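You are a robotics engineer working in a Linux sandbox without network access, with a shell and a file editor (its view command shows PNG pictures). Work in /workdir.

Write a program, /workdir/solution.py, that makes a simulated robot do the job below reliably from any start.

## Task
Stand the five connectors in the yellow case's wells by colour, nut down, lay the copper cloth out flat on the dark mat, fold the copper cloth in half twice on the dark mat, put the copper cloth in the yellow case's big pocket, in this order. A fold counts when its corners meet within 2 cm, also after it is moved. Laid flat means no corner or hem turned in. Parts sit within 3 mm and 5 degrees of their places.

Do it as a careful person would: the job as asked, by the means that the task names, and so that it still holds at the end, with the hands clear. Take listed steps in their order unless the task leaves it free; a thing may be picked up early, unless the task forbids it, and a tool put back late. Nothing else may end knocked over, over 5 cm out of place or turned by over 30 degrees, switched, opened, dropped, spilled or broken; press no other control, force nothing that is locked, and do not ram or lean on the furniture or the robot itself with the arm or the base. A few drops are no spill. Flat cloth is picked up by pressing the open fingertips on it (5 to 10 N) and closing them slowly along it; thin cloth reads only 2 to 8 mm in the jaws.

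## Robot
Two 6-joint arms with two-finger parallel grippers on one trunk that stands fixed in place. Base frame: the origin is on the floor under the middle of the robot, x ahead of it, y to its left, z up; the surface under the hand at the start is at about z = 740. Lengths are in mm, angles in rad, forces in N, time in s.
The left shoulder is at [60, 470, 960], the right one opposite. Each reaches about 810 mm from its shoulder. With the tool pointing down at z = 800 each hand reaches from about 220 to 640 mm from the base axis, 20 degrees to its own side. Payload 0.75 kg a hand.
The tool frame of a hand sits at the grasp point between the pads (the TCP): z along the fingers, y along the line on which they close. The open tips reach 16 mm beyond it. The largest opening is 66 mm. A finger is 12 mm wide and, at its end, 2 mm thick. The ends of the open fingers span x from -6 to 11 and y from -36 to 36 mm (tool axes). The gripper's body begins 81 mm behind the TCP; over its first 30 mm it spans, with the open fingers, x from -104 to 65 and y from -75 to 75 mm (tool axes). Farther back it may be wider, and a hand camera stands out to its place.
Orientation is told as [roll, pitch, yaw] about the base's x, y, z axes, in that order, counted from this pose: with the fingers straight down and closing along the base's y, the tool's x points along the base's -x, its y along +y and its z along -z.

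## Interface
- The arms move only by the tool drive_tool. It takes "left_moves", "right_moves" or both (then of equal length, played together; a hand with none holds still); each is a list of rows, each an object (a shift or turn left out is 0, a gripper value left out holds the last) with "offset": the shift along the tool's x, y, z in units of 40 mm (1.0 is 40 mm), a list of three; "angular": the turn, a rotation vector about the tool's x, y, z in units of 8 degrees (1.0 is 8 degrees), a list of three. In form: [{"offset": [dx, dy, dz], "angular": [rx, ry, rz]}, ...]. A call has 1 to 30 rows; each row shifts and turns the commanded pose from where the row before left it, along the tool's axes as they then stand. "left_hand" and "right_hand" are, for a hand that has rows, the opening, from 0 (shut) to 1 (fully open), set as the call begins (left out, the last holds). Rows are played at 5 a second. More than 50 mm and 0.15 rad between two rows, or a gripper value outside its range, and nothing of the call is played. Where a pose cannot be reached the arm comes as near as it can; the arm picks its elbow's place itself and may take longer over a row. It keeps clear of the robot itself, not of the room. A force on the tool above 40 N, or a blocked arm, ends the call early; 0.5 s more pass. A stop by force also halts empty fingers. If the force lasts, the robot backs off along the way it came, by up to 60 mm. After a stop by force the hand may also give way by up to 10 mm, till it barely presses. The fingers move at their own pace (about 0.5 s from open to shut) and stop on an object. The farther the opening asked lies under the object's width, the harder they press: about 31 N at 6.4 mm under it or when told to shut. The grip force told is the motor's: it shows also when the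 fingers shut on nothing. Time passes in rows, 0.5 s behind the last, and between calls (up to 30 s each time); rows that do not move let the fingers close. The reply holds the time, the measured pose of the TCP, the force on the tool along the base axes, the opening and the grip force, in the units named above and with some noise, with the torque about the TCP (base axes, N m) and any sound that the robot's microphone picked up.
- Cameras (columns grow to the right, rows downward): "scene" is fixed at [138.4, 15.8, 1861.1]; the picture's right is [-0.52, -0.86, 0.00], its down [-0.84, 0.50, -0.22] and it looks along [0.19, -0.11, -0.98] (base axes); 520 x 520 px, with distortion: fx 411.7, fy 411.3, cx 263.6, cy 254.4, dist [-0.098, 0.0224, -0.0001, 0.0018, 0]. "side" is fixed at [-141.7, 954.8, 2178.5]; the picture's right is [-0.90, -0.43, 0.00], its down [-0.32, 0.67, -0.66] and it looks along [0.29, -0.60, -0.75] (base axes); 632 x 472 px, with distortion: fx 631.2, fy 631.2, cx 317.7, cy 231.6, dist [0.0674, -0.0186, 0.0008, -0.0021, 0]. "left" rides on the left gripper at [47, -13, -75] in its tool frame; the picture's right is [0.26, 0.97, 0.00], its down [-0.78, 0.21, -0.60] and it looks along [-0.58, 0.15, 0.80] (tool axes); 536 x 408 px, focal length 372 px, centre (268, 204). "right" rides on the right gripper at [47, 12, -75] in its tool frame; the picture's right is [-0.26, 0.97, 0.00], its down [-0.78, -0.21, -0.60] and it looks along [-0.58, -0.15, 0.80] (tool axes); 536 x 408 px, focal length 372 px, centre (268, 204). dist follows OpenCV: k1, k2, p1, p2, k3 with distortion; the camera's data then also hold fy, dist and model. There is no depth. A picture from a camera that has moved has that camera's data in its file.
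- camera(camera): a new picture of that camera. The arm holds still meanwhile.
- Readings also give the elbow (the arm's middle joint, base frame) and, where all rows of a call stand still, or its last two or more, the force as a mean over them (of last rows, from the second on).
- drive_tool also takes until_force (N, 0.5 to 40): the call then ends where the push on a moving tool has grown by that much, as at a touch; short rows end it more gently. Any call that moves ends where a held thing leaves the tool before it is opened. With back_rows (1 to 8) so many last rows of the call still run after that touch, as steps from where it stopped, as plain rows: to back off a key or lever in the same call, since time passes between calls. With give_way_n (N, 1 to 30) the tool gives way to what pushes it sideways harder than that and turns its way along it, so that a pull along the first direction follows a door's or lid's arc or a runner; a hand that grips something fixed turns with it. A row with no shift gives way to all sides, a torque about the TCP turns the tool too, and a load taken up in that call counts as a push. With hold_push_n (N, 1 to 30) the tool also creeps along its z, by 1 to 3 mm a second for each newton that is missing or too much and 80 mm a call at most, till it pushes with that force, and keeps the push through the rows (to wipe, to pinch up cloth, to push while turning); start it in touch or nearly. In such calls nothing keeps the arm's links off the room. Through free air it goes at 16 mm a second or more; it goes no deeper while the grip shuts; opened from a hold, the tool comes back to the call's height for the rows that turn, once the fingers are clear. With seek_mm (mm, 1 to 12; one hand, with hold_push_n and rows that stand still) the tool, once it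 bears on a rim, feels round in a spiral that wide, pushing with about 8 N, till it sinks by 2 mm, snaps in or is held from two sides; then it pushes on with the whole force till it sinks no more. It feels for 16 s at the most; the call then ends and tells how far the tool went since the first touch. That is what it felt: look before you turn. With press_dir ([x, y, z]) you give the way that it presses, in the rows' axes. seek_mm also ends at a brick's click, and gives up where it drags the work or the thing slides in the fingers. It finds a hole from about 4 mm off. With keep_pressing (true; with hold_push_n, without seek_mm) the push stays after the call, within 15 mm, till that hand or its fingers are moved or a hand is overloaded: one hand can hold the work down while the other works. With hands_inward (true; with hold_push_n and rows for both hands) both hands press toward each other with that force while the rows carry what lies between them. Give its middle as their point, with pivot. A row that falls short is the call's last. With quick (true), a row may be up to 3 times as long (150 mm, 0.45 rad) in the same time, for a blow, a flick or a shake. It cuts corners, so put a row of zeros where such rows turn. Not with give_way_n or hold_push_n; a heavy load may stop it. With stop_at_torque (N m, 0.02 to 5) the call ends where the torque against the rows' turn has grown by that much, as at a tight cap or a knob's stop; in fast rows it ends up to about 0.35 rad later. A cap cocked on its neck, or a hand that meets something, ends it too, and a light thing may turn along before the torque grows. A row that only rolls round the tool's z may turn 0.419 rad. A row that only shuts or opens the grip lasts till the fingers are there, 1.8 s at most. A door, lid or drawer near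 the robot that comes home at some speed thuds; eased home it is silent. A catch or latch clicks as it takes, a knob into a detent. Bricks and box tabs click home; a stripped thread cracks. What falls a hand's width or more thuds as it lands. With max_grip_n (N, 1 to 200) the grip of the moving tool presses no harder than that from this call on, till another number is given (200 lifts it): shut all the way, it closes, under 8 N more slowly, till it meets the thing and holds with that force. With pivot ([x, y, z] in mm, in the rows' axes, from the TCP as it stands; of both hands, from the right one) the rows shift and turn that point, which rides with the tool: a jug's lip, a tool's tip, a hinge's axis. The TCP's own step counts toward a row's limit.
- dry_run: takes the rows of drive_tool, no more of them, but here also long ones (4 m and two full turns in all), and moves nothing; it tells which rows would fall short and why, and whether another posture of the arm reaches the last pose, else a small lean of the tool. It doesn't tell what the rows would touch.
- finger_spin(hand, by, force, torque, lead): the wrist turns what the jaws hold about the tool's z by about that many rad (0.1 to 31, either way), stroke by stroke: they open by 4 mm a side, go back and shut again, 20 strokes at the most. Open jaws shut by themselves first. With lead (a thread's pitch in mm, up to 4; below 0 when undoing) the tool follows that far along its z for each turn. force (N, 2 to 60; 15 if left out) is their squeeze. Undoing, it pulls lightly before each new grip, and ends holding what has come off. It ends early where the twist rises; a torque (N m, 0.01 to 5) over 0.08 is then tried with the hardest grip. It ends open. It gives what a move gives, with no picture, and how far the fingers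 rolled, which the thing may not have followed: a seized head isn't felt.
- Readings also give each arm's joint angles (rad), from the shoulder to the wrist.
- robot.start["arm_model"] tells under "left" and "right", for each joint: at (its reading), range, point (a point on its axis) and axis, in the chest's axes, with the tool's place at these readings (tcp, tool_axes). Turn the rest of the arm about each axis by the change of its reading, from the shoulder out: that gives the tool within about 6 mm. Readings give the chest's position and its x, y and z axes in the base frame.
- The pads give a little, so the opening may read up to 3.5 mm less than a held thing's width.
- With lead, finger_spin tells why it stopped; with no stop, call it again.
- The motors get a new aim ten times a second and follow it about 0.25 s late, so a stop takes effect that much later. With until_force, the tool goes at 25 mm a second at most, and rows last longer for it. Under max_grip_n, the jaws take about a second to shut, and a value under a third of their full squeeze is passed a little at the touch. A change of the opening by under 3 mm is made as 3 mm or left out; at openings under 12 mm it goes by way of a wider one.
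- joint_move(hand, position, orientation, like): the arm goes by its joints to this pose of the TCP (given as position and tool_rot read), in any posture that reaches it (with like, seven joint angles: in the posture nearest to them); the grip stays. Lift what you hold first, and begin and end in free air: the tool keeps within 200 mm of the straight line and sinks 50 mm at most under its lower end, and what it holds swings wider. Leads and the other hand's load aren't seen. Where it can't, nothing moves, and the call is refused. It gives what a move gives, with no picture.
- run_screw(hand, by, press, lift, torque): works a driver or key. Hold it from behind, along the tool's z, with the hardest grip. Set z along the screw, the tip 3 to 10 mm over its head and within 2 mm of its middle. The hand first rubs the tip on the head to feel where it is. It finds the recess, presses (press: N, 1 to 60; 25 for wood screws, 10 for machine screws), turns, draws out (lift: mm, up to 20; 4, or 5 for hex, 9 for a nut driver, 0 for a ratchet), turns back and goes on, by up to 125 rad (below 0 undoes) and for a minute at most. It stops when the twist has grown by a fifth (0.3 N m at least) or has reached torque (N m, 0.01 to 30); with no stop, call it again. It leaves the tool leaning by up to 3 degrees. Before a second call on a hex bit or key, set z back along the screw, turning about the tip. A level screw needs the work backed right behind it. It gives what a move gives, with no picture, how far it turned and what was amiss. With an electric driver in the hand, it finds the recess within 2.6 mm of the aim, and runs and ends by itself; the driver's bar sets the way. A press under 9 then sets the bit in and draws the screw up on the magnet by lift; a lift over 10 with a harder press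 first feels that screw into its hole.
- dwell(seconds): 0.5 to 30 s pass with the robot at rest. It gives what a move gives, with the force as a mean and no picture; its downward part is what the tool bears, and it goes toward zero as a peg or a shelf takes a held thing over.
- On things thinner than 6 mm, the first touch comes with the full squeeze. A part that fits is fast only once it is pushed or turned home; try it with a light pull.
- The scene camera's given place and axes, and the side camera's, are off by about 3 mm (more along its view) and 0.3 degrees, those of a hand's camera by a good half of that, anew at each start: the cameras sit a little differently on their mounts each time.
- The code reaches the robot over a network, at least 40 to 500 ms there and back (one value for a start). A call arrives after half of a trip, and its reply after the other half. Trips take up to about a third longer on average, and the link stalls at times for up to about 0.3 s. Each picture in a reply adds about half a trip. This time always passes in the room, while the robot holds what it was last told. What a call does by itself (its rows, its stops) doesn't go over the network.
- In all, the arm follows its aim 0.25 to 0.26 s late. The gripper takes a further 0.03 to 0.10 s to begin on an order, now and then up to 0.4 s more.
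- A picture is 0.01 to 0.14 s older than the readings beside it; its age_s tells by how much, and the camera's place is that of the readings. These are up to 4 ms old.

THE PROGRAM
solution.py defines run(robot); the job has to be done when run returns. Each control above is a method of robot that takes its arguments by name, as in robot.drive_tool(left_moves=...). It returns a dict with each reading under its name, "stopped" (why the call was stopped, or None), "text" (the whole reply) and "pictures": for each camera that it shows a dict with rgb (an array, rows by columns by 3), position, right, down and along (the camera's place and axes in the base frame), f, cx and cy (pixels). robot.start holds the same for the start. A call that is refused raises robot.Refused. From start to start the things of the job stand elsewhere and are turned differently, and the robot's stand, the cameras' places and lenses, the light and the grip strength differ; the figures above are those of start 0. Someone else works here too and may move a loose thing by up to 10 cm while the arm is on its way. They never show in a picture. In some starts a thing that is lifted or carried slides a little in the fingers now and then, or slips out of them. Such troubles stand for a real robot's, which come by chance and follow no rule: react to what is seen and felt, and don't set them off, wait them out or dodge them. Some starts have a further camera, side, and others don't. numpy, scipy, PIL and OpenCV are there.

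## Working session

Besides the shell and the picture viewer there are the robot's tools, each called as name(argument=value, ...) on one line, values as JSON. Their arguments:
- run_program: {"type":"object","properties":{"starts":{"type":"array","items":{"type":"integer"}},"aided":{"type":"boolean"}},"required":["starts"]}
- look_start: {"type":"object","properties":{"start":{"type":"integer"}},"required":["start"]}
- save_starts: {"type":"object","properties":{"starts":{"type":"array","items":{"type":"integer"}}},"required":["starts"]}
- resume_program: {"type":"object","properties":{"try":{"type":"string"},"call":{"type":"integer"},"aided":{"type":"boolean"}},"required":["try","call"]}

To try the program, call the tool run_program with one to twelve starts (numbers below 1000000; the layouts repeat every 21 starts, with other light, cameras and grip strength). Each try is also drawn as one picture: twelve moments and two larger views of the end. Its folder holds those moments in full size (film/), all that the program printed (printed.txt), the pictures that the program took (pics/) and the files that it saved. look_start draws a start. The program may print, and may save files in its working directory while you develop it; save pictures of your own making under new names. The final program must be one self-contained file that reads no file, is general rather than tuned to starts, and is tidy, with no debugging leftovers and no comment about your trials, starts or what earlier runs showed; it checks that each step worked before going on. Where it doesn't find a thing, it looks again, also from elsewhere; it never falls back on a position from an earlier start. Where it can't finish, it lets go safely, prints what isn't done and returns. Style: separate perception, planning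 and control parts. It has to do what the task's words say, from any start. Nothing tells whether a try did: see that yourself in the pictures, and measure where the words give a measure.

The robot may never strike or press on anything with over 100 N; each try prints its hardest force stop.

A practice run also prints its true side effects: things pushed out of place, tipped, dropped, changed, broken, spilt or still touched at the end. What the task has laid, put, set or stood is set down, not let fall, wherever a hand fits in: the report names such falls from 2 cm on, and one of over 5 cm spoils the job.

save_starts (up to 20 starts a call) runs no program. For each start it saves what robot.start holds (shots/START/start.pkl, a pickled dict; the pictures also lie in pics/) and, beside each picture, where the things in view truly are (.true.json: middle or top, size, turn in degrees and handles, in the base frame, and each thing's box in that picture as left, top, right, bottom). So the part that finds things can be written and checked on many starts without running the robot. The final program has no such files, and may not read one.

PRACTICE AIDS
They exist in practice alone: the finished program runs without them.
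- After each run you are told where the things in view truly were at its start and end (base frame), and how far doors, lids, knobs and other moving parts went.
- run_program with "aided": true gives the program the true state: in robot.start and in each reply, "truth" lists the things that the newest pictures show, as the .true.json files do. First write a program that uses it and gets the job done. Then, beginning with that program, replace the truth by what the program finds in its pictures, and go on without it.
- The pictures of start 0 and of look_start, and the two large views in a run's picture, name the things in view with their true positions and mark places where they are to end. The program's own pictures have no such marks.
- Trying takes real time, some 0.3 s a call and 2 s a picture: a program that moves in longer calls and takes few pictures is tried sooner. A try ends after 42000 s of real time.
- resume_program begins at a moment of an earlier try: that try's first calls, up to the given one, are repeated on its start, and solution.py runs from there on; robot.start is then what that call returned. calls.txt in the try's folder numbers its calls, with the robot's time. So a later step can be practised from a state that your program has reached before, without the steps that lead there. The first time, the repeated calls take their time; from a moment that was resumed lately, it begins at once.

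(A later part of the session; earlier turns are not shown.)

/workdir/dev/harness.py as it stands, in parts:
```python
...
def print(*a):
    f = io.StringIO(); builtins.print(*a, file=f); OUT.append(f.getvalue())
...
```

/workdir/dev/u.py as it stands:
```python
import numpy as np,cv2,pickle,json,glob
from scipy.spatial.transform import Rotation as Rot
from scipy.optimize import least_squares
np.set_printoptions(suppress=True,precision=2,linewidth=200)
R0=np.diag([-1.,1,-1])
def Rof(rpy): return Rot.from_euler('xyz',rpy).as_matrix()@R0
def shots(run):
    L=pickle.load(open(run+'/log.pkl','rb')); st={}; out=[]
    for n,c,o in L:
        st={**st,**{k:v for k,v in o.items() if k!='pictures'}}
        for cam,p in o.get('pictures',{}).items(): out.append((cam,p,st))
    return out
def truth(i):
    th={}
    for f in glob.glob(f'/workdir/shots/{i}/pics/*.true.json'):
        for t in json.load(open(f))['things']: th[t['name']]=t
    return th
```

run_program(starts=[84,85,86,87,88,89,90,91,92,93,94,95], aided=true)

```text
start 84: the program ran to its end; ended at 633 s after 368 calls; force stops 0; side effects: shield cloth is still touched; picture: runs/060_start84/film.png
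truly, at the start (base frame, mm): red attenuator middle [313.0, -580.0, 768.0], turned -94.0 degrees; orange attenuator middle [222.0, -409.0, 768.0], turned -172.0 degrees; blue attenuator middle [226.0, -301.0, 768.0], turned -99.0 degrees; white finned load middle [253.0, -523.0, 769.0], turned -159.0 degrees; green stub aerial middle [259.0, -344.0, 780.0], turned -52.0 degrees; copper cloth middle [429.0, 304.0, 762.0], its own corners [[524.0, 330.0, 741.0], [429.0, 302.0, 741.0], [327.0, 242.0, 741.0], [506.0, 333.0, 760.0]], 19% lying open; dark mat top [430.0, -30.0, 742.0], turned -90.0 degrees; yellow case's big pocket top [465.0, -375.0, 744.0], turned -90.0 degrees; yellow case middle [435.0, -375.0, 757.0], turned -90.0 degrees
truly, at the end (base frame, mm): red attenuator middle [313.0, -580.0, 768.0], turned -94.0 degrees; orange attenuator middle [222.0, -409.0, 768.0], turned -172.0 degrees; blue attenuator middle [226.0, -301.0, 768.0], turned -99.0 degrees; white finned load middle [253.0, -523.0, 769.0], turned -159.0 degrees; green stub aerial middle [259.0, -344.0, 780.0], turned -52.0 degrees; copper cloth middle [368.0, 257.0, 753.0], its own corners [[344.0, 257.0, 741.0], [381.0, 313.0, 763.0], [441.0, 129.0, 748.0], [349.0, 103.0, 748.0]], 34% lying open; dark mat top [430.0, -30.0, 742.0], turned -90.0 degrees; yellow case's big pocket top [465.0, -375.0, 744.0], turned -90.0 degrees; leaflet middle [777.0, 18.0, 873.0], turned -97.0 degrees
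b33/17: 19 O D 37 S 49 L 99 F1 50 (11) F2 28 (35) FQ 28 (39) FQ 28 (38) G ! 28 O ! 28 O D ! 32 G 18 O D 30 TIME t633

start 85: the program ran to its end; ended at 619 s after 350 calls; force stops 0; side effects: none; picture: runs/060_start85/film.png
truly, at the start (base frame, mm): red attenuator middle [254.0, -479.0, 768.0], turned -88.0 degrees; orange attenuator middle [253.0, -361.0, 768.0], turned -36.0 degrees; blue attenuator middle [227.0, -282.0, 768.0], turned -95.0 degrees; white finned load middle [350.0, -569.0, 769.0], turned 108.0 degrees; green stub aerial middle [292.0, -560.0, 780.0], turned -145.0 degrees; copper cloth middle [443.0, 336.0, 757.0], its own corners [[533.0, 379.0, 741.0], [437.0, 352.0, 741.0], [334.0, 273.0, 741.0], [510.0, 321.0, 741.0]], 21% lying open; dark mat top [430.0, -30.0, 742.0], turned -90.0 degrees; yellow case's big pocket top [465.0, -375.0, 744.0], turned -90.0 degrees; yellow case middle [435.0, -375.0, 757.0], turned -90.0 degrees
truly, at the end (base frame, mm): red attenuator middle [254.0, -479.0, 768.0], turned -88.0 degrees; orange attenuator middle [253.0, -361.0, 768.0], turned -36.0 degrees; blue attenuator middle [227.0, -282.0, 768.0], turned -95.0 degrees; white finned load middle [350.0, -569.0, 769.0], turned 108.0 degrees; green stub aerial middle [292.0, -560.0, 780.0], turned -145.0 degrees; copper cloth middle [424.0, -4.0, 744.0], its own corners [[260.0, -167.0, 745.0], [578.0, -152.0, 760.0], [586.0, 158.0, 743.0], [273.0, 144.0, 752.0]], 98% lying open; dark mat top [430.0, -30.0, 742.0], turned -90.0 degrees; yellow case's big pocket top [465.0, -375.0, 744.0], turned -90.0 degrees
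b26/17: 21 O D 41 S 46 L 98 F1 50 (16) F2 26 (23) FQ 26 (21) W 26 (22) END1 t407| G 16 O D 34 D 49 S 51 L 98 TIME t619

start 86: the program ran to its end; ended at 620 s after 330 calls; force stops 0; side effects: shield cloth is still touched; picture: runs/060_start86/film.png
truly, at the start (base frame, mm): red attenuator middle [251.0, -373.0, 768.0], turned -73.0 degrees; orange attenuator middle [253.0, -451.0, 768.0], turned -97.0 degrees; blue attenuator middle [244.0, -270.0, 768.0], turned -95.0 degrees; white finned load middle [333.0, -562.0, 769.0], turned 32.0 degrees; green stub aerial middle [237.0, -318.0, 780.0], turned 74.0 degrees; copper cloth middle [402.0, 297.0, 759.0], its own corners [[458.0, 384.0, 741.0], [398.0, 311.0, 741.0], [334.0, 197.0, 741.0], [466.0, 361.0, 741.0]], 23% lying open; dark mat top [430.0, -30.0, 742.0], turned -90.0 degrees; yellow case's big pocket top [465.0, -375.0, 744.0], turned -90.0 degrees; yellow case middle [435.0, -375.0, 757.0], turned -90.0 degrees
truly, at the end (base frame, mm): red attenuator middle [251.0, -373.0, 768.0], turned -73.0 degrees; orange attenuator middle [253.0, -451.0, 768.0], turned -97.0 degrees; blue attenuator middle [244.0, -270.0, 768.0], turned -95.0 degrees; white finned load middle [333.0, -562.0, 769.0], turned 32.0 degrees; green stub aerial middle [237.0, -318.0, 780.0], turned 74.0 degrees; copper cloth middle [318.0, 221.0, 752.0], its own corners [[274.0, 232.0, 750.0], [254.0, 59.0, 764.0], [320.0, 98.0, 743.0], [296.0, 404.0, 759.0]], 42% lying open; dark mat top [430.0, -30.0, 742.0], turned -90.0 degrees; yellow case's big pocket top [466.0, -375.0, 744.0], turned -90.0 degrees; yellow case middle [435.0, -375.0, 757.0], turned -90.0 degrees
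b26/17: 23 O D 42 S 46 L 99 B 98 F1 51 (4) F2 26 (22) FQ 26 (17) W 26 (18) END1 t479| G 17 O D 41 TIME t620

start 87: the program ran to its end; ended at 513 s after 310 calls; force stops 0; side effects: none; picture: runs/060_start87/film.png
truly, at the start (base frame, mm): red attenuator middle [417.0, -635.0, 768.0], turned -1.0 degrees; orange attenuator middle [291.0, -512.0, 768.0], turned -87.0 degrees; blue attenuator middle [295.0, -447.0, 768.0], turned 178.0 degrees; white finned load middle [381.0, -588.0, 769.0], turned -72.0 degrees; green stub aerial middle [304.0, -318.0, 780.0], turned 170.0 degrees; copper cloth middle [471.0, 295.0, 761.0], its own corners [[546.0, 360.0, 749.0], [462.0, 302.0, 741.0], [380.0, 217.0, 741.0], [530.0, 288.0, 752.0]], 17% lying open; dark mat top [480.0, -80.0, 742.0], turned -90.0 degrees; yellow case's big pocket top [515.0, -425.0, 744.0], turned -90.0 degrees; yellow case middle [485.0, -425.0, 757.0], turned -90.0 degrees
truly, at the end (base frame, mm): red attenuator middle [417.0, -635.0, 768.0], turned -1.0 degrees; orange attenuator middle [291.0, -512.0, 768.0], turned -87.0 degrees; blue attenuator middle [295.0, -447.0, 768.0], turned 178.0 degrees; white finned load middle [381.0, -588.0, 769.0], turned -72.0 degrees; green stub aerial middle [304.0, -318.0, 780.0], turned 170.0 degrees; copper cloth middle [510.0, -441.0, 748.0], its own corners [[437.0, -365.0, 756.0], [435.0, -367.0, 755.0], [430.0, -367.0, 749.0], [429.0, -370.0, 745.0]], 26% lying open; dark mat top [480.0, -80.0, 742.0], turned -90.0 degrees; yellow case's big pocket top [515.0, -425.0, 744.0], turned -90.0 degrees; yellow case middle [485.0, -425.0, 757.0], turned -90.0 degrees
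b33/24: 17 O D 31 D 45 S 44 L 97 A L 99 F1 50 (5) F2 27 (26) FQ 26 (18) W 26 (14) END1 t513| t513

start 88: the program ran to its end; ended at 632 s after 344 calls; force stops 0; side effects: shield cloth is still touched; picture: runs/060_start88/film.png
truly, at the start (base frame, mm): red attenuator middle [281.0, -480.0, 768.0], turned -136.0 degrees; orange attenuator middle [445.0, -532.0, 768.0], turned -56.0 degrees; blue attenuator middle [289.0, -280.0, 768.0], turned -80.0 degrees; white finned load middle [378.0, -529.0, 769.0], turned -111.0 degrees; green stub aerial middle [286.0, -369.0, 780.0], turned -108.0 degrees; copper cloth middle [451.0, 274.0, 759.0], its own corners [[503.0, 358.0, 750.0], [448.0, 287.0, 741.0], [364.0, 184.0, 741.0], [534.0, 336.0, 741.0]], 24% lying open; dark mat top [480.0, -30.0, 742.0], turned -90.0 degrees; yellow case's big pocket top [515.0, -375.0, 744.0], turned -90.0 degrees; yellow case middle [485.0, -375.0, 757.0], turned -90.0 degrees
truly, at the end (base frame, mm): red attenuator middle [281.0, -480.0, 768.0], turned -136.0 degrees; orange attenuator middle [445.0, -532.0, 768.0], turned -56.0 degrees; blue attenuator middle [289.0, -280.0, 768.0], turned -80.0 degrees; white finned load middle [378.0, -529.0, 769.0], turned -111.0 degrees; green stub aerial middle [286.0, -369.0, 780.0], turned -108.0 degrees; copper cloth middle [371.0, 345.0, 751.0], its own corners [[479.0, 271.0, 741.0], [262.0, 282.0, 741.0], [456.0, 289.0, 747.0], [301.0, 297.0, 741.0]], 26% lying open; dark mat top [480.0, -30.0, 742.0], turned -90.0 degrees; yellow case's big pocket top [515.0, -375.0, 744.0], turned -90.0 degrees
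b33/17: 24 O D 39 ! 36 O D ! 36 G 23 O D 32 D 44 ! 43 O ! 43 G 16 O D 25 TIME t631

start 89: the program ran to its end; ended at 529 s after 315 calls; force stops 0; side effects: none; picture: runs/060_start89/film.png
truly, at the start (base frame, mm): red attenuator middle [241.0, -361.0, 768.0], turned -16.0 degrees; orange attenuator middle [259.0, -409.0, 768.0], turned -100.0 degrees; blue attenuator middle [241.0, -274.0, 768.0], turned -85.0 degrees; white finned load middle [241.0, -494.0, 769.0], turned 85.0 degrees; green stub aerial middle [238.0, -315.0, 780.0], turned -85.0 degrees; copper cloth middle [439.0, 307.0, 761.0], its own corners [[519.0, 359.0, 741.0], [435.0, 323.0, 741.0], [351.0, 230.0, 741.0], [489.0, 298.0, 741.0]], 19% lying open; dark mat top [430.0, -30.0, 742.0], turned -90.0 degrees; yellow case's big pocket top [465.0, -375.0, 744.0], turned -90.0 degrees; yellow case middle [435.0, -375.0, 757.0], turned -90.0 degrees; leaflet middle [751.0, -135.0, 873.0], turned -89.0 degrees
truly, at the end (base frame, mm): red attenuator middle [241.0, -361.0, 768.0], turned -16.0 degrees; orange attenuator middle [259.0, -409.0, 768.0], turned -100.0 degrees; blue attenuator middle [241.0, -274.0, 768.0], turned -85.0 degrees; white finned load middle [241.0, -494.0, 769.0], turned 85.0 degrees; green stub aerial middle [238.0, -315.0, 780.0], turned -85.0 degrees; copper cloth middle [461.0, -393.0, 748.0], its own corners [[380.0, -318.0, 745.0], [382.0, -316.0, 746.0], [393.0, -310.0, 756.0], [390.0, -332.0, 754.0]], 27% lying open; dark mat top [430.0, -30.0, 742.0], turned -90.0 degrees; yellow case's big pocket top [465.0, -375.0, 744.0], turned -90.0 degrees; yellow case middle [435.0, -375.0, 757.0], turned -90.0 degrees; leaflet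 middle [751.0, -135.0, 873.0], turned -89.0 degrees
b33/17: 19 O D 42 S 46 L 83 A L 99 A L 99 F1 50 (7) F2 27 (17) FQ 27 (20) W 27 (22) END1 t529| t529

start 90: the program ran to its end; ended at 617 s after 368 calls; force stops 0; side effects: shield cloth is still touched; picture: runs/060_start90/film.png
truly, at the start (base frame, mm): red attenuator middle [363.0, -630.0, 768.0], turned 31.0 degrees; orange attenuator middle [332.0, -526.0, 768.0], turned -166.0 degrees; blue attenuator middle [253.0, -270.0, 768.0], turned -111.0 degrees; white finned load middle [235.0, -417.0, 769.0], turned 37.0 degrees; green stub aerial middle [257.0, -331.0, 780.0], turned -91.0 degrees; copper cloth middle [365.0, 285.0, 761.0], its own corners [[471.0, 327.0, 760.0], [373.0, 290.0, 741.0], [246.0, 245.0, 741.0], [435.0, 310.0, 766.0]], 21% lying open; dark mat top [430.0, -30.0, 742.0], turned -90.0 degrees; yellow case's big pocket top [465.0, -375.0, 744.0], turned -90.0 degrees; yellow case middle [435.0, -375.0, 757.0], turned -90.0 degrees
truly, at the end (base frame, mm): red attenuator middle [363.0, -630.0, 768.0], turned 31.0 degrees; orange attenuator middle [332.0, -526.0, 768.0], turned -166.0 degrees; blue attenuator middle [253.0, -270.0, 768.0], turned -111.0 degrees; white finned load middle [235.0, -417.0, 769.0], turned 37.0 degrees; green stub aerial middle [257.0, -331.0, 780.0], turned -91.0 degrees; copper cloth middle [474.0, 33.0, 750.0], its own corners [[355.0, 33.0, 743.0], [542.0, -152.0, 770.0], [335.0, 44.0, 756.0], [552.0, 243.0, 744.0]], 52% lying open; dark mat top [430.0, -30.0, 742.0], turned -90.0 degrees; yellow case middle [435.0, -375.0, 757.0], turned -90.0 degrees; leaflet middle [807.0, -34.0, 873.0], turned -92.0 degrees
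b26/17: 21 O D 37 D 33 S 48 L 100 F1 51 (9) F2 25 (21) FQ 26 (18) W 26 (19) END1 t439| G 17 O D 46 D 56 S 53 TIME t617

start 91: the program ran to its end; ended at 652 s after 355 calls; force stops 0; side effects: none; picture: runs/060_start91/film.png
truly, at the start (base frame, mm): red attenuator middle [284.0, -481.0, 768.0], turned 99.0 degrees; orange attenuator middle [291.0, -554.0, 768.0], turned 72.0 degrees; blue attenuator middle [291.0, -317.0, 768.0], turned 33.0 degrees; white finned load middle [342.0, -613.0, 769.0], turned 69.0 degrees; green stub aerial middle [286.0, -374.0, 780.0], turned -111.0 degrees; copper cloth middle [446.0, 298.0, 762.0], its own corners [[521.0, 363.0, 744.0], [442.0, 302.0, 741.0], [377.0, 201.0, 741.0], [519.0, 336.0, 742.0]], 19% lying open; dark mat top [480.0, -80.0, 742.0], turned -90.0 degrees; yellow case's big pocket top [515.0, -425.0, 744.0], turned -90.0 degrees; yellow case middle [485.0, -425.0, 757.0], turned -90.0 degrees
truly, at the end (base frame, mm): red attenuator middle [284.0, -481.0, 768.0], turned 99.0 degrees; orange attenuator middle [291.0, -554.0, 768.0], turned 72.0 degrees; blue attenuator middle [291.0, -317.0, 768.0], turned 33.0 degrees; white finned load middle [342.0, -613.0, 769.0], turned 69.0 degrees; green stub aerial middle [286.0, -374.0, 780.0], turned -111.0 degrees; copper cloth middle [440.0, -51.0, 743.0], its own corners [[591.0, 117.0, 743.0], [278.0, 100.0, 743.0], [285.0, -221.0, 743.0], [593.0, -190.0, 743.0]], 100% lying open; dark mat top [480.0, -80.0, 742.0], turned -90.0 degrees; yellow case's big pocket top [515.0, -425.0, 744.0], turned -90.0 degrees; yellow case middle [485.0, -425.0, 757.0], turned -90.0 degrees
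b33/24: 19 O D 47 D 45 D 42 S 45 L ! 23 O D 39 S 49 L 81 A L 96 B 99 A L 100 B 100 TIME t651

start 92: the program ran to its end; ended at 621 s after 343 calls; force stops 0; side effects: shield cloth is still touched; picture: runs/060_start92/film.png
truly, at the start (base frame, mm): red attenuator middle [316.0, -553.0, 768.0], turned 145.0 degrees; orange attenuator middle [228.0, -382.0, 768.0], turned -102.0 degrees; blue attenuator middle [251.0, -270.0, 768.0], turned -72.0 degrees; white finned load middle [248.0, -507.0, 769.0], turned -63.0 degrees; green stub aerial middle [252.0, -315.0, 780.0], turned -121.0 degrees; copper cloth middle [384.0, 288.0, 761.0], its own corners [[430.0, 375.0, 753.0], [382.0, 299.0, 741.0], [318.0, 186.0, 741.0], [440.0, 306.0, 748.0]], 20% lying open; dark mat top [430.0, -30.0, 742.0], turned -90.0 degrees; yellow case's big pocket top [465.0, -375.0, 744.0], turned -90.0 degrees; yellow case middle [435.0, -375.0, 757.0], turned -90.0 degrees
truly, at the end (base frame, mm): red attenuator middle [316.0, -553.0, 768.0], turned 145.0 degrees; orange attenuator middle [228.0, -382.0, 768.0], turned -102.0 degrees; blue attenuator middle [251.0, -270.0, 768.0], turned -72.0 degrees; white finned load middle [248.0, -507.0, 769.0], turned -63.0 degrees; green stub aerial middle [252.0, -315.0, 780.0], turned -121.0 degrees; copper cloth middle [480.0, 33.0, 756.0], its own corners [[338.0, 33.0, 756.0], [541.0, 230.0, 752.0], [432.0, 33.0, 771.0], [543.0, -154.0, 764.0]], 50% lying open; dark mat top [430.0, -30.0, 742.0], turned -90.0 degrees; yellow case's big pocket top [465.0, -375.0, 744.0], turned -90.0 degrees; leaflet middle [770.0, -148.0, 873.0], turned -103.0 degrees; yellow case middle [435.0, -375.0, 757.0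], turned -90.0 degrees
b33/17: 20 O D 44 S 52 L 99 F1 50 (14) F2 26 (22) FQ 27 (21) W 27 (24) END1 t430| G 19 O D 42 D 62 S 52 TIME t620

start 93: the program ran to its end; ended at 601 s after 331 calls; force stops 0; side effects: shield cloth is still touched; picture: runs/060_start93/film.png
truly, at the start (base frame, mm): red attenuator middle [290.0, -597.0, 768.0], turned -3.0 degrees; orange attenuator middle [230.0, -367.0, 768.0], turned 110.0 degrees; blue attenuator middle [242.0, -275.0, 768.0], turned -104.0 degrees; white finned load middle [339.0, -549.0, 769.0], turned -81.0 degrees; green stub aerial middle [232.0, -324.0, 780.0], turned -106.0 degrees; copper cloth middle [467.0, 310.0, 759.0], its own corners [[514.0, 401.0, 744.0], [465.0, 325.0, 741.0], [407.0, 204.0, 741.0], [538.0, 373.0, 741.0]], 23% lying open; dark mat top [430.0, -30.0, 742.0], turned -90.0 degrees; yellow case's big pocket top [465.0, -375.0, 744.0], turned -90.0 degrees; yellow case middle [435.0, -375.0, 757.0], turned -90.0 degrees
truly, at the end (base frame, mm): red attenuator middle [290.0, -597.0, 768.0], turned -3.0 degrees; orange attenuator middle [230.0, -367.0, 768.0], turned 110.0 degrees; blue attenuator middle [242.0, -275.0, 768.0], turned -104.0 degrees; white finned load middle [339.0, -549.0, 769.0], turned -81.0 degrees; green stub aerial middle [232.0, -324.0, 780.0], turned -106.0 degrees; copper cloth middle [491.0, 30.0, 758.0], its own corners [[488.0, 1.0, 795.0], [538.0, 209.0, 768.0], [407.0, 25.0, 761.0], [520.0, -155.0, 748.0]], 34% lying open; dark mat top [430.0, -30.0, 742.0], turned -90.0 degrees; yellow case's big pocket top [465.0, -375.0, 744.0], turned -90.0 degrees; yellow case middle [435.0, -375.0, 757.0], turned -90.0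 degrees; leaflet middle [789.0, -180.0, 873.0], turned -82.0 degrees
b26/24: 23 O D 34 S 45 L 98 F1 51 (11) F2 28 (36) FQ 28 (35) FQ 27 (35) G ! 27 O D 41 S 35 ! 35 O TIME t601

start 94: the program ran to its end; ended at 619 s after 358 calls; force stops 0; side effects: shield cloth is still touched; picture: runs/060_start94/film.png
truly, at the start (base frame, mm): red attenuator middle [260.0, -394.0, 768.0], turned -94.0 degrees; orange attenuator middle [312.0, -530.0, 768.0], turned 177.0 degrees; blue attenuator middle [238.0, -268.0, 768.0], turned -89.0 degrees; white finned load middle [295.0, -595.0, 769.0], turned 68.0 degrees; green stub aerial middle [258.0, -349.0, 780.0], turned -85.0 degrees; copper cloth middle [457.0, 287.0, 759.0], its own corners [[515.0, 366.0, 754.0], [463.0, 298.0, 741.0], [391.0, 174.0, 743.0], [511.0, 325.0, 747.0]], 21% lying open; dark mat top [430.0, -30.0, 742.0], turned -90.0 degrees; yellow case's big pocket top [465.0, -375.0, 744.0], turned -90.0 degrees; yellow case middle [435.0, -375.0, 757.0], turned -90.0 degrees
truly, at the end (base frame, mm): red attenuator middle [260.0, -394.0, 768.0], turned -94.0 degrees; orange attenuator middle [312.0, -530.0, 768.0], turned 177.0 degrees; blue attenuator middle [238.0, -268.0, 768.0], turned -89.0 degrees; white finned load middle [295.0, -595.0, 769.0], turned 68.0 degrees; green stub aerial middle [258.0, -349.0, 780.0], turned -85.0 degrees; copper cloth middle [349.0, 178.0, 751.0], its own corners [[328.0, 0.0, 756.0], [272.0, 98.0, 757.0], [366.0, 367.0, 773.0], [414.0, 134.0, 743.0]], 42% lying open; dark mat top [430.0, -30.0, 742.0], turned -90.0 degrees; yellow case's big pocket top [465.0, -375.0, 744.0], turned -90.0 degrees; yellow case middle [435.0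, -375.0, 757.0], turned -90.0 degrees
b33/24: 21 O D 32 S 46 L 98 B 98 F1 50 (8) F2 27 (25) FQ 27 (22) W 28 (23) END1 t440| G 19 O D 26 D 27 D 44 TIME t619

start 95: the program ran to its end; ended at 522 s after 279 calls; force stops 0; side effects: none; picture: runs/060_start95/film.png
truly, at the start (base frame, mm): red attenuator middle [337.0, -535.0, 768.0], turned -47.0 degrees; orange attenuator middle [242.0, -434.0, 768.0], turned 10.0 degrees; blue attenuator middle [241.0, -276.0, 768.0], turned -82.0 degrees; white finned load middle [252.0, -501.0, 769.0], turned -94.0 degrees; green stub aerial middle [251.0, -336.0, 780.0], turned -102.0 degrees; copper cloth middle [482.0, 247.0, 759.0], its own corners [[527.0, 341.0, 746.0], [482.0, 265.0, 741.0], [417.0, 141.0, 743.0], [543.0, 295.0, 741.0]], 22% lying open; dark mat top [430.0, -30.0, 742.0], turned -90.0 degrees; yellow case's big pocket top [465.0, -375.0, 744.0], turned -90.0 degrees; yellow case middle [435.0, -375.0, 757.0], turned -90.0 degrees
truly, at the end (base frame, mm): red attenuator middle [337.0, -535.0, 768.0], turned -47.0 degrees; orange attenuator middle [242.0, -434.0, 768.0], turned 10.0 degrees; blue attenuator middle [241.0, -276.0, 768.0], turned -82.0 degrees; white finned load middle [252.0, -501.0, 769.0], turned -94.0 degrees; green stub aerial middle [251.0, -336.0, 780.0], turned -102.0 degrees; copper cloth middle [463.0, -397.0, 750.0], its own corners [[413.0, -302.0, 745.0], [378.0, -317.0, 747.0], [391.0, -313.0, 746.0], [384.0, -359.0, 756.0]], 27% lying open; dark mat top [430.0, -30.0, 742.0], turned -90.0 degrees; yellow case's big pocket top [465.0, -375.0, 744.0], turned -90.0 degrees; yellow case middle [435.0, -375.0, 757.0], turned -90.0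 degrees
b26/24: 22 O D 42 S 40 L 98 F1 51 (19) F2 t 25 (45) FQ 27 (63) W 27 (65) END1 t520| t520
```

```bash
cd /workdir/runs; for s in 84 85 86 87 89 90 92 93 94 95; do echo "== $s"; grep -v 'text:' 060_start$s/log.txt | awk '/QUARTER/{p=1} /FETCH/{p=0} p' | grep -E 'SHAPE|gaps|SQUARE|STOW|SETBACK|hanging|low' | cut -c1-220; done
```

```text
== 84
   [173] gaps [3.3] at ['[336,-25,6][25,-1]'] [[321,-172,752],[318,111,745],[315,121,745],[329,-171,748]]
   [176] lifted [338,-22,22] lower held [[320,-166,751],[318,108,745],[314,118,744],[328,-165,748]]
   [187] gaps [8.1] at ['[485,-21,1][13,0]'] [[328,-165,752],[330,111,745],[320,121,744],[330,-163,750]]
   [189] hanging ['[320,133,162]', '[469,130,151]'] [[295,105,764],[338,141,766],[333,143,754],[303,139,760]]
   [191] low ['[325,-53,32]', '[473,-58,10]'] [[300,71,743],[335,90,748],[333,88,748],[305,77,743]]
[198] SHAPE 0.283/0.28 true [[302,58,743],[333,73,749],[331,72,749],[307,64,743]]
[202] SQUARE_UP t=355 
   [214] gaps [8.7] at ['[409,-49,2][0,21]'] [[302,58,743],[333,74,749],[331,72,749],[307,64,743]]
   [216] low ['[421,-154,18]'] [[319,-31,743],[358,-32,749],[352,-28,748],[325,-29,743]]
[223] SHAPE 0.289/0.28 true [[324,-49,743],[363,-50,749],[357,-47,747],[330,-47,743]]
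[229] SQUARE_UP t=398 
   [241] gaps [6.0] at ['[428,-164,1][0,20]'] [[324,-49,743],[363,-53,749],[357,-47,748],[330,-47,743]]
   [243] low ['[439,-153,29]'] [[326,-74,743],[362,-87,748],[356,-82,747],[331,-71,743]]
[250] SHAPE 0.290/0.28 true [[326,-74,743],[362,-86,748],[356,-82,747],[331,-71,743]]
== 85
   [157] gaps [3.6] at ['[337,-27,3][25,0]'] [[320,-173,748],[324,-173,743],[308,117,743],[314,109,755]]
   [160] lifted [339,-23,17] lower held [[320,-168,747],[323,-169,743],[307,114,743],[314,107,755]]
   [171] gaps [7.5] at ['[485,-17,1][13,1]'] [[333,-166,748],[324,-167,743],[312,115,743],[323,107,756]]
   [173] hanging ['[320,132,163]', '[467,130,149]'] [[306,117,764],[306,132,765],[313,132,756],[318,164,768]]
   [175] low ['[326,-56,33]', '[473,-53,12]'] [[308,69,743],[315,76,744],[308,85,745],[319,85,757]]
[182] SHAPE 0.265/0.26 true [[316,61,743],[323,68,746],[319,73,749],[330,72,757]]
[186] SQUARE_UP t=321 
   [198] gaps [8.3] at ['[405,-58,0][1,21]'] [[316,61,743],[323,69,746],[318,74,748],[330,73,757]]
   [200] low ['[418,-153,19]'] [[323,-35,743],[330,-29,747],[325,-28,750],[338,-34,757]]
[207] SHAPE 0.266/0.26 true [[328,-54,743],[335,-48,747],[330,-47,749],[343,-52,757]]
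[213] STOW t=361 
   [227] gaps [8.5] at ['[431,-180,0][-1,20]'] [[328,-54,743],[335,-48,747],[331,-47,749],[343,-58,758]]
   [229] low ['[470,-425,22]'] [[387,-289,745],[393,-285,750],[390,-283,753],[400,-301,760]]
[236] SHAPE 0.232/0.26 true [[388,-300,745],[394,-297,750],[392,-295,752],[400,-312,759]]
== 86
   [171] gaps [3.1] at ['[336,-24,6][25,-1]'] [[322,-164,744],[325,-166,743],[322,125,743],[320,122,743]]
   [174] lifted [339,-21,21] lower held [[321,-158,744],[324,-161,743],[320,118,743],[317,114,743]]
   [185] gaps [2.2] at ['[495,-24,2][17,0]'] [[333,-152,746],[331,-156,743],[326,120,743],[324,116,744]]
   [187] hanging ['[320,133,162]', '[476,131,152]'] [[306,104,769],[321,141,758],[308,138,755],[317,157,774]]
   [189] low ['[323,-56,32]', '[482,-57,13]'] [[311,65,743],[322,84,743],[312,89,743],[321,75,747]]
[196] SHAPE 0.277/0.26 true [[315,57,743],[327,76,744],[316,78,743],[325,64,747]]
[200] SQUARE_UP t=382 
   [212] gaps [4.0] at ['[410,-55,7][1,22]'] [[315,57,743],[327,77,744],[316,78,743],[325,64,747]]
   [214] low ['[422,-160,14]'] [[326,-32,743],[336,-25,747],[327,-27,746],[336,-41,748]]
[221] SHAPE 0.270/0.26 true [[330,-51,743],[340,-43,747],[331,-45,746],[340,-59,748]]
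[227] STOW t=428 
   [241] gaps [4.0] at ['[422,-182,1][-1,20]'] [[330,-51,743],[340,-43,747],[330,-45,746],[339,-59,748]]
   [243] low ['[464,-431,26]'] [[371,-311,745],[378,-303,750],[369,-305,749],[377,-322,750]]
[250] SHAPE 0.235/0.26 true [[371,-319,745],[378,-312,750],[370,-313,749],[377,-330,750]]
== 87
   [225] gaps [3.6] at ['[338,-48,3][25,-1]'] [[314,94,745],[320,97,746],[322,-196,743],[320,-192,745]]
   [228] lifted [340,-43,14] lower held [[314,93,745],[320,96,746],[319,-189,743],[318,-185,744]]
   [240] gaps [2.8] at ['[487,-44,-1][6,1]'] [[320,93,748],[322,96,748],[324,-187,743],[326,-183,745]]
   [242] hanging ['[319,132,161]', '[468,131,151]'] [[302,148,766],[306,142,760],[306,133,757],[302,119,771]]
   [244] low ['[353,-52,29]', '[497,-53,9]'] [[338,89,751],[339,91,750],[331,85,745],[325,65,743]]
[251] SHAPE 0.270/0.27 true [[345,68,751],[346,71,751],[338,67,746],[332,50,743]]
[255] SQUARE_UP t=427 
   [268] gaps [3.8] at ['[433,-52,6][1,21]'] [[344,71,750],[345,73,749],[337,68,745],[332,50,743]]
   [270] low ['[455,-183,13]'] [[357,-63,751],[358,-60,751],[351,-62,746],[349,-72,743]]
[277] SHAPE 0.264/0.26 true [[361,-81,751],[363,-78,751],[355,-81,746],[353,-90,743]]
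[283] STOW t=467 
   [297] gaps [3.5] at ['[455,-197,1][-2,20]'] [[361,-81,751],[362,-78,751],[355,-81,746],[353,-90,743]]
   [299] low ['[520,-474,21]'] [[442,-348,756],[441,-350,755],[435,-350,749],[435,-353,745]]
[306] SHAPE 0.229/0.26 true [[437,-365,756],[435,-367,755],[430,-367,749],[429,-370,745]]
== 89
   [232] gaps [2.2] at ['[338,-26,5][24,-1]'] [[324,-168,753],[329,-168,752],[308,114,743],[311,106,745]]
   [235] lifted [341,-23,16] lower held [[322,-163,753],[326,-163,751],[308,114,743],[311,106,745]]
   [246] gaps [6.8] at ['[480,-16,1][11,1]'] [[334,-160,755],[332,-160,754],[313,115,743],[319,109,745]]
   [248] hanging ['[319,129,158]', '[462,129,150]'] [[310,112,751],[308,112,757],[322,135,749],[330,138,757]]
   [250] low ['[324,-51,30]', '[462,-47,15]'] [[309,83,743],[307,85,745],[318,95,744],[321,94,747]]
[257] SHAPE 0.267/0.27 true [[313,61,743],[311,62,745],[322,72,744],[325,71,747]]
[261] SQUARE_UP t=444 
   [273] gaps [10.1] at ['[396,-53,0][-1,20]'] [[312,64,743],[311,69,745],[322,79,743],[326,78,745]]
   [275] low ['[413,-158,21]'] [[320,-30,743],[319,-26,745],[330,-18,750],[329,-37,748]]
[282] SHAPE 0.271/0.27 true [[323,-47,743],[322,-43,745],[333,-35,749],[332,-55,748]]
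[288] STOW t=484 
   [302] gaps [8.6] at ['[415,-168,0][-1,21]'] [[323,-47,743],[322,-43,745],[333,-36,750],[333,-58,749]]
   [304] low ['[464,-430,24]'] [[377,-312,745],[379,-309,746],[389,-304,756],[388,-325,753]]
[311] SHAPE 0.245/0.27 true [[380,-318,745],[382,-316,746],[393,-310,756],[390,-332,754]]
== 90
   [180] gaps [4.6] at ['[335,-26,3][25,-1]'] [[314,118,745],[316,114,754],[321,-169,751],[325,-169,748]]
   [183] lifted [338,-23,17] lower held [[312,111,745],[314,106,754],[320,-163,751],[324,-165,748]]
   [196] gaps [2.4] at ['[489,-22,2][13,1]'] [[320,113,744],[323,109,753],[340,-158,750],[334,-164,748]]
   [198] hanging ['[319,132,160]', '[476,127,153]'] [[310,141,758],[311,166,773],[307,107,765],[314,119,756]]
   [200] low ['[325,-52,30]', '[478,-58,12]'] [[320,91,747],[323,86,757],[311,73,743],[321,84,743]]
[207] SHAPE 0.268/0.25 true [[318,74,747],[322,70,755],[310,57,743],[321,68,743]]
[211] SQUARE_UP t=354 
   [224] gaps [7.0] at ['[396,-59,0][-1,20]'] [[318,75,747],[323,70,756],[310,57,743],[320,69,743]]
   [226] low ['[409,-156,22]'] [[323,-34,748],[328,-38,757],[317,-41,743],[327,-32,743]]
[233] SHAPE 0.266/0.26 true [[328,-52,748],[333,-55,757],[323,-59,743],[331,-50,743]]
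[239] STOW t=394 
   [253] gaps [4.4] at ['[423,-179,1][-3,21]'] [[328,-52,748],[335,-62,758],[323,-59,743],[331,-50,743]]
   [255] low ['[467,-427,23]'] [[374,-304,749],[381,-311,760],[370,-313,745],[377,-304,745]]
[262] SHAPE 0.231/0.26 true [[376,-313,749],[383,-321,760],[372,-322,745],[379,-313,745]]
== 92
   [158] gaps [2.2] at ['[337,-19,4][25,0]'] [[312,-161,744],[321,-162,743],[313,130,743],[312,118,757]]
   [161] lifted [339,-15,18] lower held [[311,-157,744],[320,-159,743],[312,128,743],[311,117,757]]
   [172] gaps [7.2] at ['[488,-16,1][12,1]'] [[319,-155,744],[321,-158,743],[317,129,743],[321,117,757]]
   [174] hanging ['[319,132,161]', '[473,129,149]'] [[308,125,752],[308,142,751],[310,143,752],[318,164,756]]
   [176] low ['[325,-53,32]', '[474,-56,7]'] [[310,81,743],[306,90,745],[311,90,747],[319,90,761]]
[183] SHAPE 0.272/0.26 true [[310,65,743],[307,74,746],[312,74,747],[320,74,760]]
[187] SQUARE_UP t=339 
   [199] gaps [10.4] at ['[402,-51,1][0,20]'] [[310,65,743],[308,76,746],[313,75,747],[320,77,758]]
   [201] low ['[418,-156,19]'] [[311,-37,743],[308,-32,746],[318,-33,747],[325,-34,757]]
[208] SHAPE 0.273/0.27 true [[313,-56,743],[310,-51,746],[321,-52,747],[328,-53,756]]
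[214] STOW t=382 
   [228] gaps [4.2] at ['[427,-169,1][-2,20]'] [[313,-56,743],[310,-51,746],[321,-54,746],[330,-57,756]]
   [230] low ['[472,-425,22]'] [[363,-305,745],[361,-304,748],[373,-310,748],[381,-312,759]]
[237] SHAPE 0.245/0.27 true [[363,-319,745],[361,-318,748],[373,-324,748],[381,-326,758]]
== 93
   [155] gaps [2.9] at ['[337,-23,6][25,-1]'] [[321,-164,745],[325,-164,743],[318,128,743],[318,122,753]]
   [158] lifted [339,-19,18] lower held [[319,-157,745],[324,-158,743],[316,122,743],[317,115,752]]
   [169] gaps [7.7] at ['[486,-16,2][13,0]'] [[328,-153,745],[324,-157,743],[320,123,743],[324,118,752]]
   [171] hanging ['[319,132,161]', '[472,130,149]'] [[294,131,768],[298,137,759],[334,136,753],[329,150,765]]
   [173] low ['[325,-53,32]', '[472,-56,8]'] [[297,74,743],[302,84,744],[331,91,746],[327,87,757]]
[180] SHAPE 0.288/0.28 true [[303,58,743],[308,66,744],[335,73,747],[332,69,756]]
[184] SQUARE_UP t=353 
   [196] gaps [3.3] at ['[412,-62,4][1,21]'] [[303,58,743],[307,66,744],[335,73,747],[332,69,756]]
   [198] low ['[423,-157,17]'] [[313,-38,743],[316,-30,744],[343,-21,746],[340,-25,756]]
[205] SHAPE 0.285/0.28 true [[317,-60,743],[320,-52,744],[347,-42,747],[344,-45,756]]
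[211] SQUARE_UP t=398 
   [224] gaps [5.3] at ['[434,-167,2][-1,21]'] [[317,-61,743],[320,-52,744],[346,-42,747],[344,-45,756]]
   [226] low ['[443,-156,29]'] [[322,-84,743],[325,-76,744],[351,-64,746],[349,-67,756]]
[233] SHAPE 0.275/0.27 true [[322,-84,743],[325,-76,744],[351,-64,746],[349,-67,756]]
== 94
   [172] gaps [3.1] at ['[338,-27,5][25,0]'] [[325,-171,752],[329,-172,749],[317,118,743],[315,113,749]]
   [175] lifted [340,-23,16] lower held [[324,-166,752],[327,-167,750],[314,111,743],[314,106,749]]
   [187] gaps [7.8] at ['[485,-19,1][11,1]'] [[335,-165,750],[332,-166,751],[320,113,743],[325,110,750]]
   [189] hanging ['[318,131,162]', '[468,129,149]'] [[302,126,766],[308,122,760],[329,140,754],[326,163,767]]
   [191] low ['[326,-53,31]', '[469,-55,9]'] [[299,67,743],[304,83,743],[315,89,750],[316,85,756]]
[198] SHAPE 0.272/0.27 true [[307,59,743],[312,72,743],[323,76,750],[324,72,756]]
[202] SQUARE_UP t=353 
   [214] gaps [4.7] at ['[403,-48,3][-1,21]'] [[307,59,743],[312,72,743],[323,77,750],[324,73,756]]
   [216] low ['[418,-154,17]'] [[320,-38,743],[325,-31,743],[336,-26,751],[336,-31,757]]
[223] SHAPE 0.270/0.27 true [[324,-54,743],[329,-47,743],[340,-42,751],[340,-47,757]]
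[229] STOW t=394 
   [243] gaps [3.4] at ['[422,-163,0][-1,21]'] [[324,-54,743],[329,-47,743],[340,-42,749],[340,-47,756]]
   [245] low ['[464,-423,20]'] [[377,-307,745],[381,-303,745],[393,-297,754],[393,-300,760]]
[252] SHAPE 0.244/0.28 true [[378,-327,745],[382,-323,745],[394,-317,754],[394,-320,760]]
== 95
   [176] gaps [1.8] at ['[339,-20,4][25,-1]'] [[325,-177,746],[328,-168,743],[333,148,743],[310,101,750]]
   [180] low ['[340,-18,19]'] [[325,-174,746],[328,-168,743],[333,148,743],[311,97,750]]
   [196] gaps [2.3] at ['[340,-19,4][25,-1]'] [[320,-167,747],[325,-161,743],[320,130,743],[306,77,751]]
   [199] lifted [343,-16,20] lower held [[320,-163,747],[323,-156,743],[318,126,743],[306,73,751]]
   [210] gaps [6.7] at ['[490,-16,3][13,1]'] [[332,-158,747],[325,-154,743],[319,127,743],[309,78,751]]
   [212] hanging ['[318,131,161]', '[470,128,150]'] [[329,77,744],[297,127,765],[326,127,758],[311,151,794]]
   [214] low ['[325,-53,31]', '[472,-54,8]'] [[335,52,743],[309,89,745],[322,94,744],[314,63,752]]
[221] SHAPE 0.257/0.25 true [[339,32,746],[312,68,744],[326,72,747],[316,39,761]]
[225] SQUARE_UP t=421 
   [237] gaps [4.4] at ['[402,-58,1][0,20]'] [[339,33,746],[312,68,744],[325,73,747],[315,34,766]]
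   [239] low ['[414,-163,19]'] [[347,-20,743],[312,-44,745],[324,-36,744],[322,-76,755]]
[246] SHAPE 0.276/0.27 true [[349,-36,743],[315,-62,745],[328,-54,744],[327,-94,754]]
[252] STOW t=468 
   [266] gaps [8.5] at ['[425,-177,1][-4,20]'] [[350,-37,743],[315,-62,745],[328,-54,744],[329,-97,754]]
   [268] low ['[465,-432,25]'] [[407,-294,745],[374,-313,747],[386,-307,746],[383,-354,756]]
[275] SHAPE 0.258/0.27 true [[413,-302,745],[378,-317,747],[391,-313,746],[384,-359,756]]
```

```bash
cd /workdir/dev; cat t54.py; cat lib.py; cat harness.py
```

```text
from lib import *
# close-ups with true corners: t54.py cols run:call ...
ims=[]
for a in sys.argv[2:]:
    r,cs=a.split(':'); cs=[int(c) for c in cs.split(',')]
    r=r if '_' in r else sorted(glob.glob('/workdir/runs/*_start'+r))[-1].split('/')[-1]
    for v in views(r,lambda d:d['call'] in cs):
        t=[t for t in v.info['truth'] if t['name']=='copper cloth'][0]; c=np.array(t['own_corners'],float); px=v.project(c)
        ctr=np.rint(px.mean(0))+(0,-25); s=1.5; R=125
        g=np.clip(v.rgb*(150/np.percentile(v.rgb[...,0],90)),0,255)
        im=cv2.resize(crop(g,ctr-.5,R,1),None,fx=s,fy=s,interpolation=cv2.INTER_CUBIC)
        for p,z in zip(px,c[:,2]):
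            q=tuple(np.rint((p-ctr+R+.5)*s-.5).astype(int)); cv2.circle(im,q,2,(0,255,255),-1); cv2.putText(im,'%d'%(z-743),(q[0]+4,q[1]+4),0,.35,(0,255,0),1)
        ims.append(txt(im,'%s %s%d  %d'%(r.split('start')[1],v.camera[0],v.call,norm(c[:,None]-c[None]).max())))
sheet(ims,int(sys.argv[1]))
import glob,json,pickle,time,sys,os
exec(''.join(open(f).read() for f in sorted(glob.glob('/workdir/src/*.py'))))
from u import truth
np.set_printoptions(suppress=True,precision=2,linewidth=200)
def views(run,only=None):
    run='/workdir/runs/'+run; V=pickle.load(open(run+'/log.pkl','rb'))['views']
    fs=[f for f in sorted(glob.glob(run+'/pics/*.png'),key=lambda f:int(os.path.basename(f).split('_')[0])) if not os.path.basename(f).startswith('000')][-len(V):]
    out=[]
    for f,d in zip(fs,V):
        assert d['camera'] in f,(f,d['camera'])
        if only and not only(d): continue
        p=json.load(open(f[:-4]+'.json')); p['rgb']=cv2.imread(f)[:,:,::-1]; v=View(p,d['tone']); v.frame=d['frame']; v.tool=d['tool']; v.joints=d['joints']; v.gap=d['gap']; v.info=d; v.file=f; v.call=d['call']; v.camera=d['camera']; out.append(v)
    return out
def state(run,call):
    return pickle.loads(pickle.load(open('/workdir/runs/'+run+'/log.pkl','rb'))['check'][call])
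def sheet(ims,cols,name='a'):
    ims=[i if i.ndim==3 else np.dstack([i]*3) for i in ims]; ims=[np.clip(i,0,255).astype(np.uint8) for i in ims]
    H=max(i.shape[0] for i in ims)+2;W=max(i.shape[1] for i in ims)+2
    ims=[np.pad(i,((0,H-i.shape[0]),(0,W-i.shape[1]),(0,0))) for i in ims]
    while len(ims)%cols: ims.append(np.zeros((H,W,3),np.uint8))
    cv2.imwrite(f'/workdir/pics/{name}.png',np.vstack([np.hstack(ims[i:i+cols]) for i in range(0,len(ims),cols)])[:,:,::-1])
def txt(im,s,xy=(3,13)):
    im=np.ascontiguousarray(np.clip(im,0,255).astype(np.uint8)); cv2.putText(im,str(s),xy,0,.45,(255,255,0),1); return im
def ortho(v,plan,z=742):
    return v.sample(v.rgb,v.project(at_height(plan.xy,z)))
def up(im): return np.ascontiguousarray(np.swapaxes(im,0,1)[::-1,::-1])
PAL=np.array([(70,80,100),(150,110,60),(230,200,0),(255,0,0),(255,130,0),(0,60,255),(0,200,0),(255,160,170),(255,255,255),(0,0,0),(90,0,90)],np.uint8)
def crop(im,px,r,s=1):
    o=cv2.getRectSubPix(np.clip(im,0,255).astype(np.uint8),(2*r,2*r),tuple(float(a) for a in px)); return cv2.resize(o,None,fx=s,fy=s,interpolation=cv2.INTER_NEAREST)
def overlay(v,o,r=75,s=3,centre=None):
    px=v.project(o.points); c=np.rint(px.mean(0) if centre is None else centre); im=crop(v.rgb*1.4,c-.5,r,s); ok=o.agreeing(v)
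    for p,k in zip(px,ok): cv2.circle(im,tuple(np.rint((p-c+r+.5)*s-.5).astype(int)),1,(0,255,255) if k else (255,0,255),-1)
    return im


# ---- development harness
import pickle, base64, zlib, traceback
np.set_printoptions(suppress=True, precision=2, linewidth=200)
import builtins, io
OUT = []
def print(*a):
    f = io.StringIO(); builtins.print(*a, file=f); OUT.append(f.getvalue())
VIEWS = []; NCALL = [0]; CHECK = {}
_call, _look = Rig.call, Rig.look
def call(self, control, **a):
    r = _call(self, control, **a); NCALL[0] += 1
    if r.get("stopped"): print("  [%d] stopped:" % NCALL[0], r["stopped"])
    odd = [l for l in r.get("text", "").split("\n") if l != "taken" and not any(l.startswith(k) for k in ("clock", "left_", "right_", "chest", "left joints allow", "right joints allow"))]
    if odd: print("  [%d] text:" % NCALL[0], odd)
    snapshot(); return r
def look(self, camera):
    v = _look(self, camera)
    VIEWS.append(dict(call=NCALL[0], camera=camera, frame=v.frame, tool=v.tool, joints=v.joints, tone=v.tone, gap=getattr(v, 'gap', None), truth=self.readings.get("truth"),
                      poses={h: self.pose(h) for h in HANDS}, gaps={h: self.gap(h) for h in HANDS}))
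    return v
Rig.call, Rig.look = call, look
JOB = [None]; FROM = [None]
def snapshot():
    j = JOB[0]
    if j is None: return
    r = j.rig
    CHECK[NCALL[0]] = pickle.dumps(dict(job={k: v for k, v in j.__dict__.items() if isinstance(v, (np.ndarray, int, float, str, bool, tuple, type(None)))},
        rig={k: v for k, v in r.__dict__.items() if k not in ("robot", "arms", "aims")}, errors={h: r.arms[h].errors for h in HANDS}))
def cloth_truth(j):
    for t in j.rig.readings.get("truth") or []:
        if t["name"] == "copper cloth": return t
def tell(j, tag=""):
    t = cloth_truth(j)
    print("[%d] %s" % (NCALL[0], tag), "t=%.0f" % j.rig.readings["clock"], "gaps", j.rig.gap("left"), j.rig.gap("right"),
          t and (np.array(t["own_corners"]).astype(int).tolist(), t["lies_open"], t["top_z"]))
class _Start:
    def __init__(s, r): s.start = r
def run(robot):
    if STATES:
        sts = [(k, pickle.loads(zlib.decompress(base64.b64decode(v)))) for k, v in STATES.items()]
        key, st = min(sts, key=lambda s: abs(s[1]["rig"]["readings"]["clock"] - robot.start["clock"]) + 50 * np.abs(np.subtract(s[1]["rig"]["readings"]["left_joint angles"], robot.start["left_joint angles"])).sum())
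        STATE_CALL = key[1]; FROM[0] = key; print("resumed", key, st["rig"]["readings"]["clock"], robot.start["clock"])
        job = Job(_Start(st["rig"]["readings"])); job.rig.robot = robot; job.rig.fixed_cameras = ['scene']
        job.__dict__.update(st["job"]); job.rig.__dict__.update(st["rig"]); NCALL[0] = STATE_CALL
        for h in HANDS: job.rig.arms[h].errors = st["errors"][h]
    else:
        job = Job(robot)
    JOB[0] = job
    try:
        experiment(job)
    except Exception:
        builtins.print('EXCEPTION')
        print("".join(l for l in traceback.format_exc().splitlines(True) if "^^" not in l and "~~" not in l)[-600:])
    finally:
        pickle.dump(dict(views=VIEWS, check=CHECK), open("log.pkl", "wb"))
        open("log.txt", "w").write("".join(OUT))
```

```bash
cd /workdir/dev; python3 - <<'E'
from lib import *
import re
for s in range(84,96):
    L=open(f'/workdir/runs/060_start{s}/log.txt').read()
    print(s,re.findall(r'\[(\d+)\] closeup',L), [l for l in L.split('\n') if 'closeup ' in l or 'SETBACK' in l])
E
```

```text
84 ['202', '229', '256'] ['   [285] SETBACK the fingers get no hold on the cloth', '   [290] SETBACK stopped in row 5 (left hand): the arm was blocked (hand on the other arm); the commanded pose is now the measured one', '   [308] SETBACK stopped in row 8 (left hand): the arm was blocked (hand on the other arm); the commanded pose is now the measured one']
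85 ['186', '213', '240'] []
86 ['200', '227', '254'] []
87 ['255', '283', '310'] []
88 [] ['   [113] SETBACK the fingers get no hold on the cloth', '   [132] SETBACK stopped in row 3 (left hand): the held thing left the tool; the commanded pose is now the measured one', '   [259] SETBACK the fingers get no hold on the cloth', '   [266] SETBACK the cloth is out of reach']
89 ['261', '288', '315'] []
90 ['211', '239', '266'] []
91 [] ['   [143] SETBACK the cloth has left the fingers']
92 ['187', '214', '241'] []
93 ['184', '211', '239'] ['   [268] SETBACK the fingers get no hold on the cloth', '   [314] SETBACK no second corner shows']
94 ['202', '229', '256'] []
95 ['225', '252', '279'] []
```

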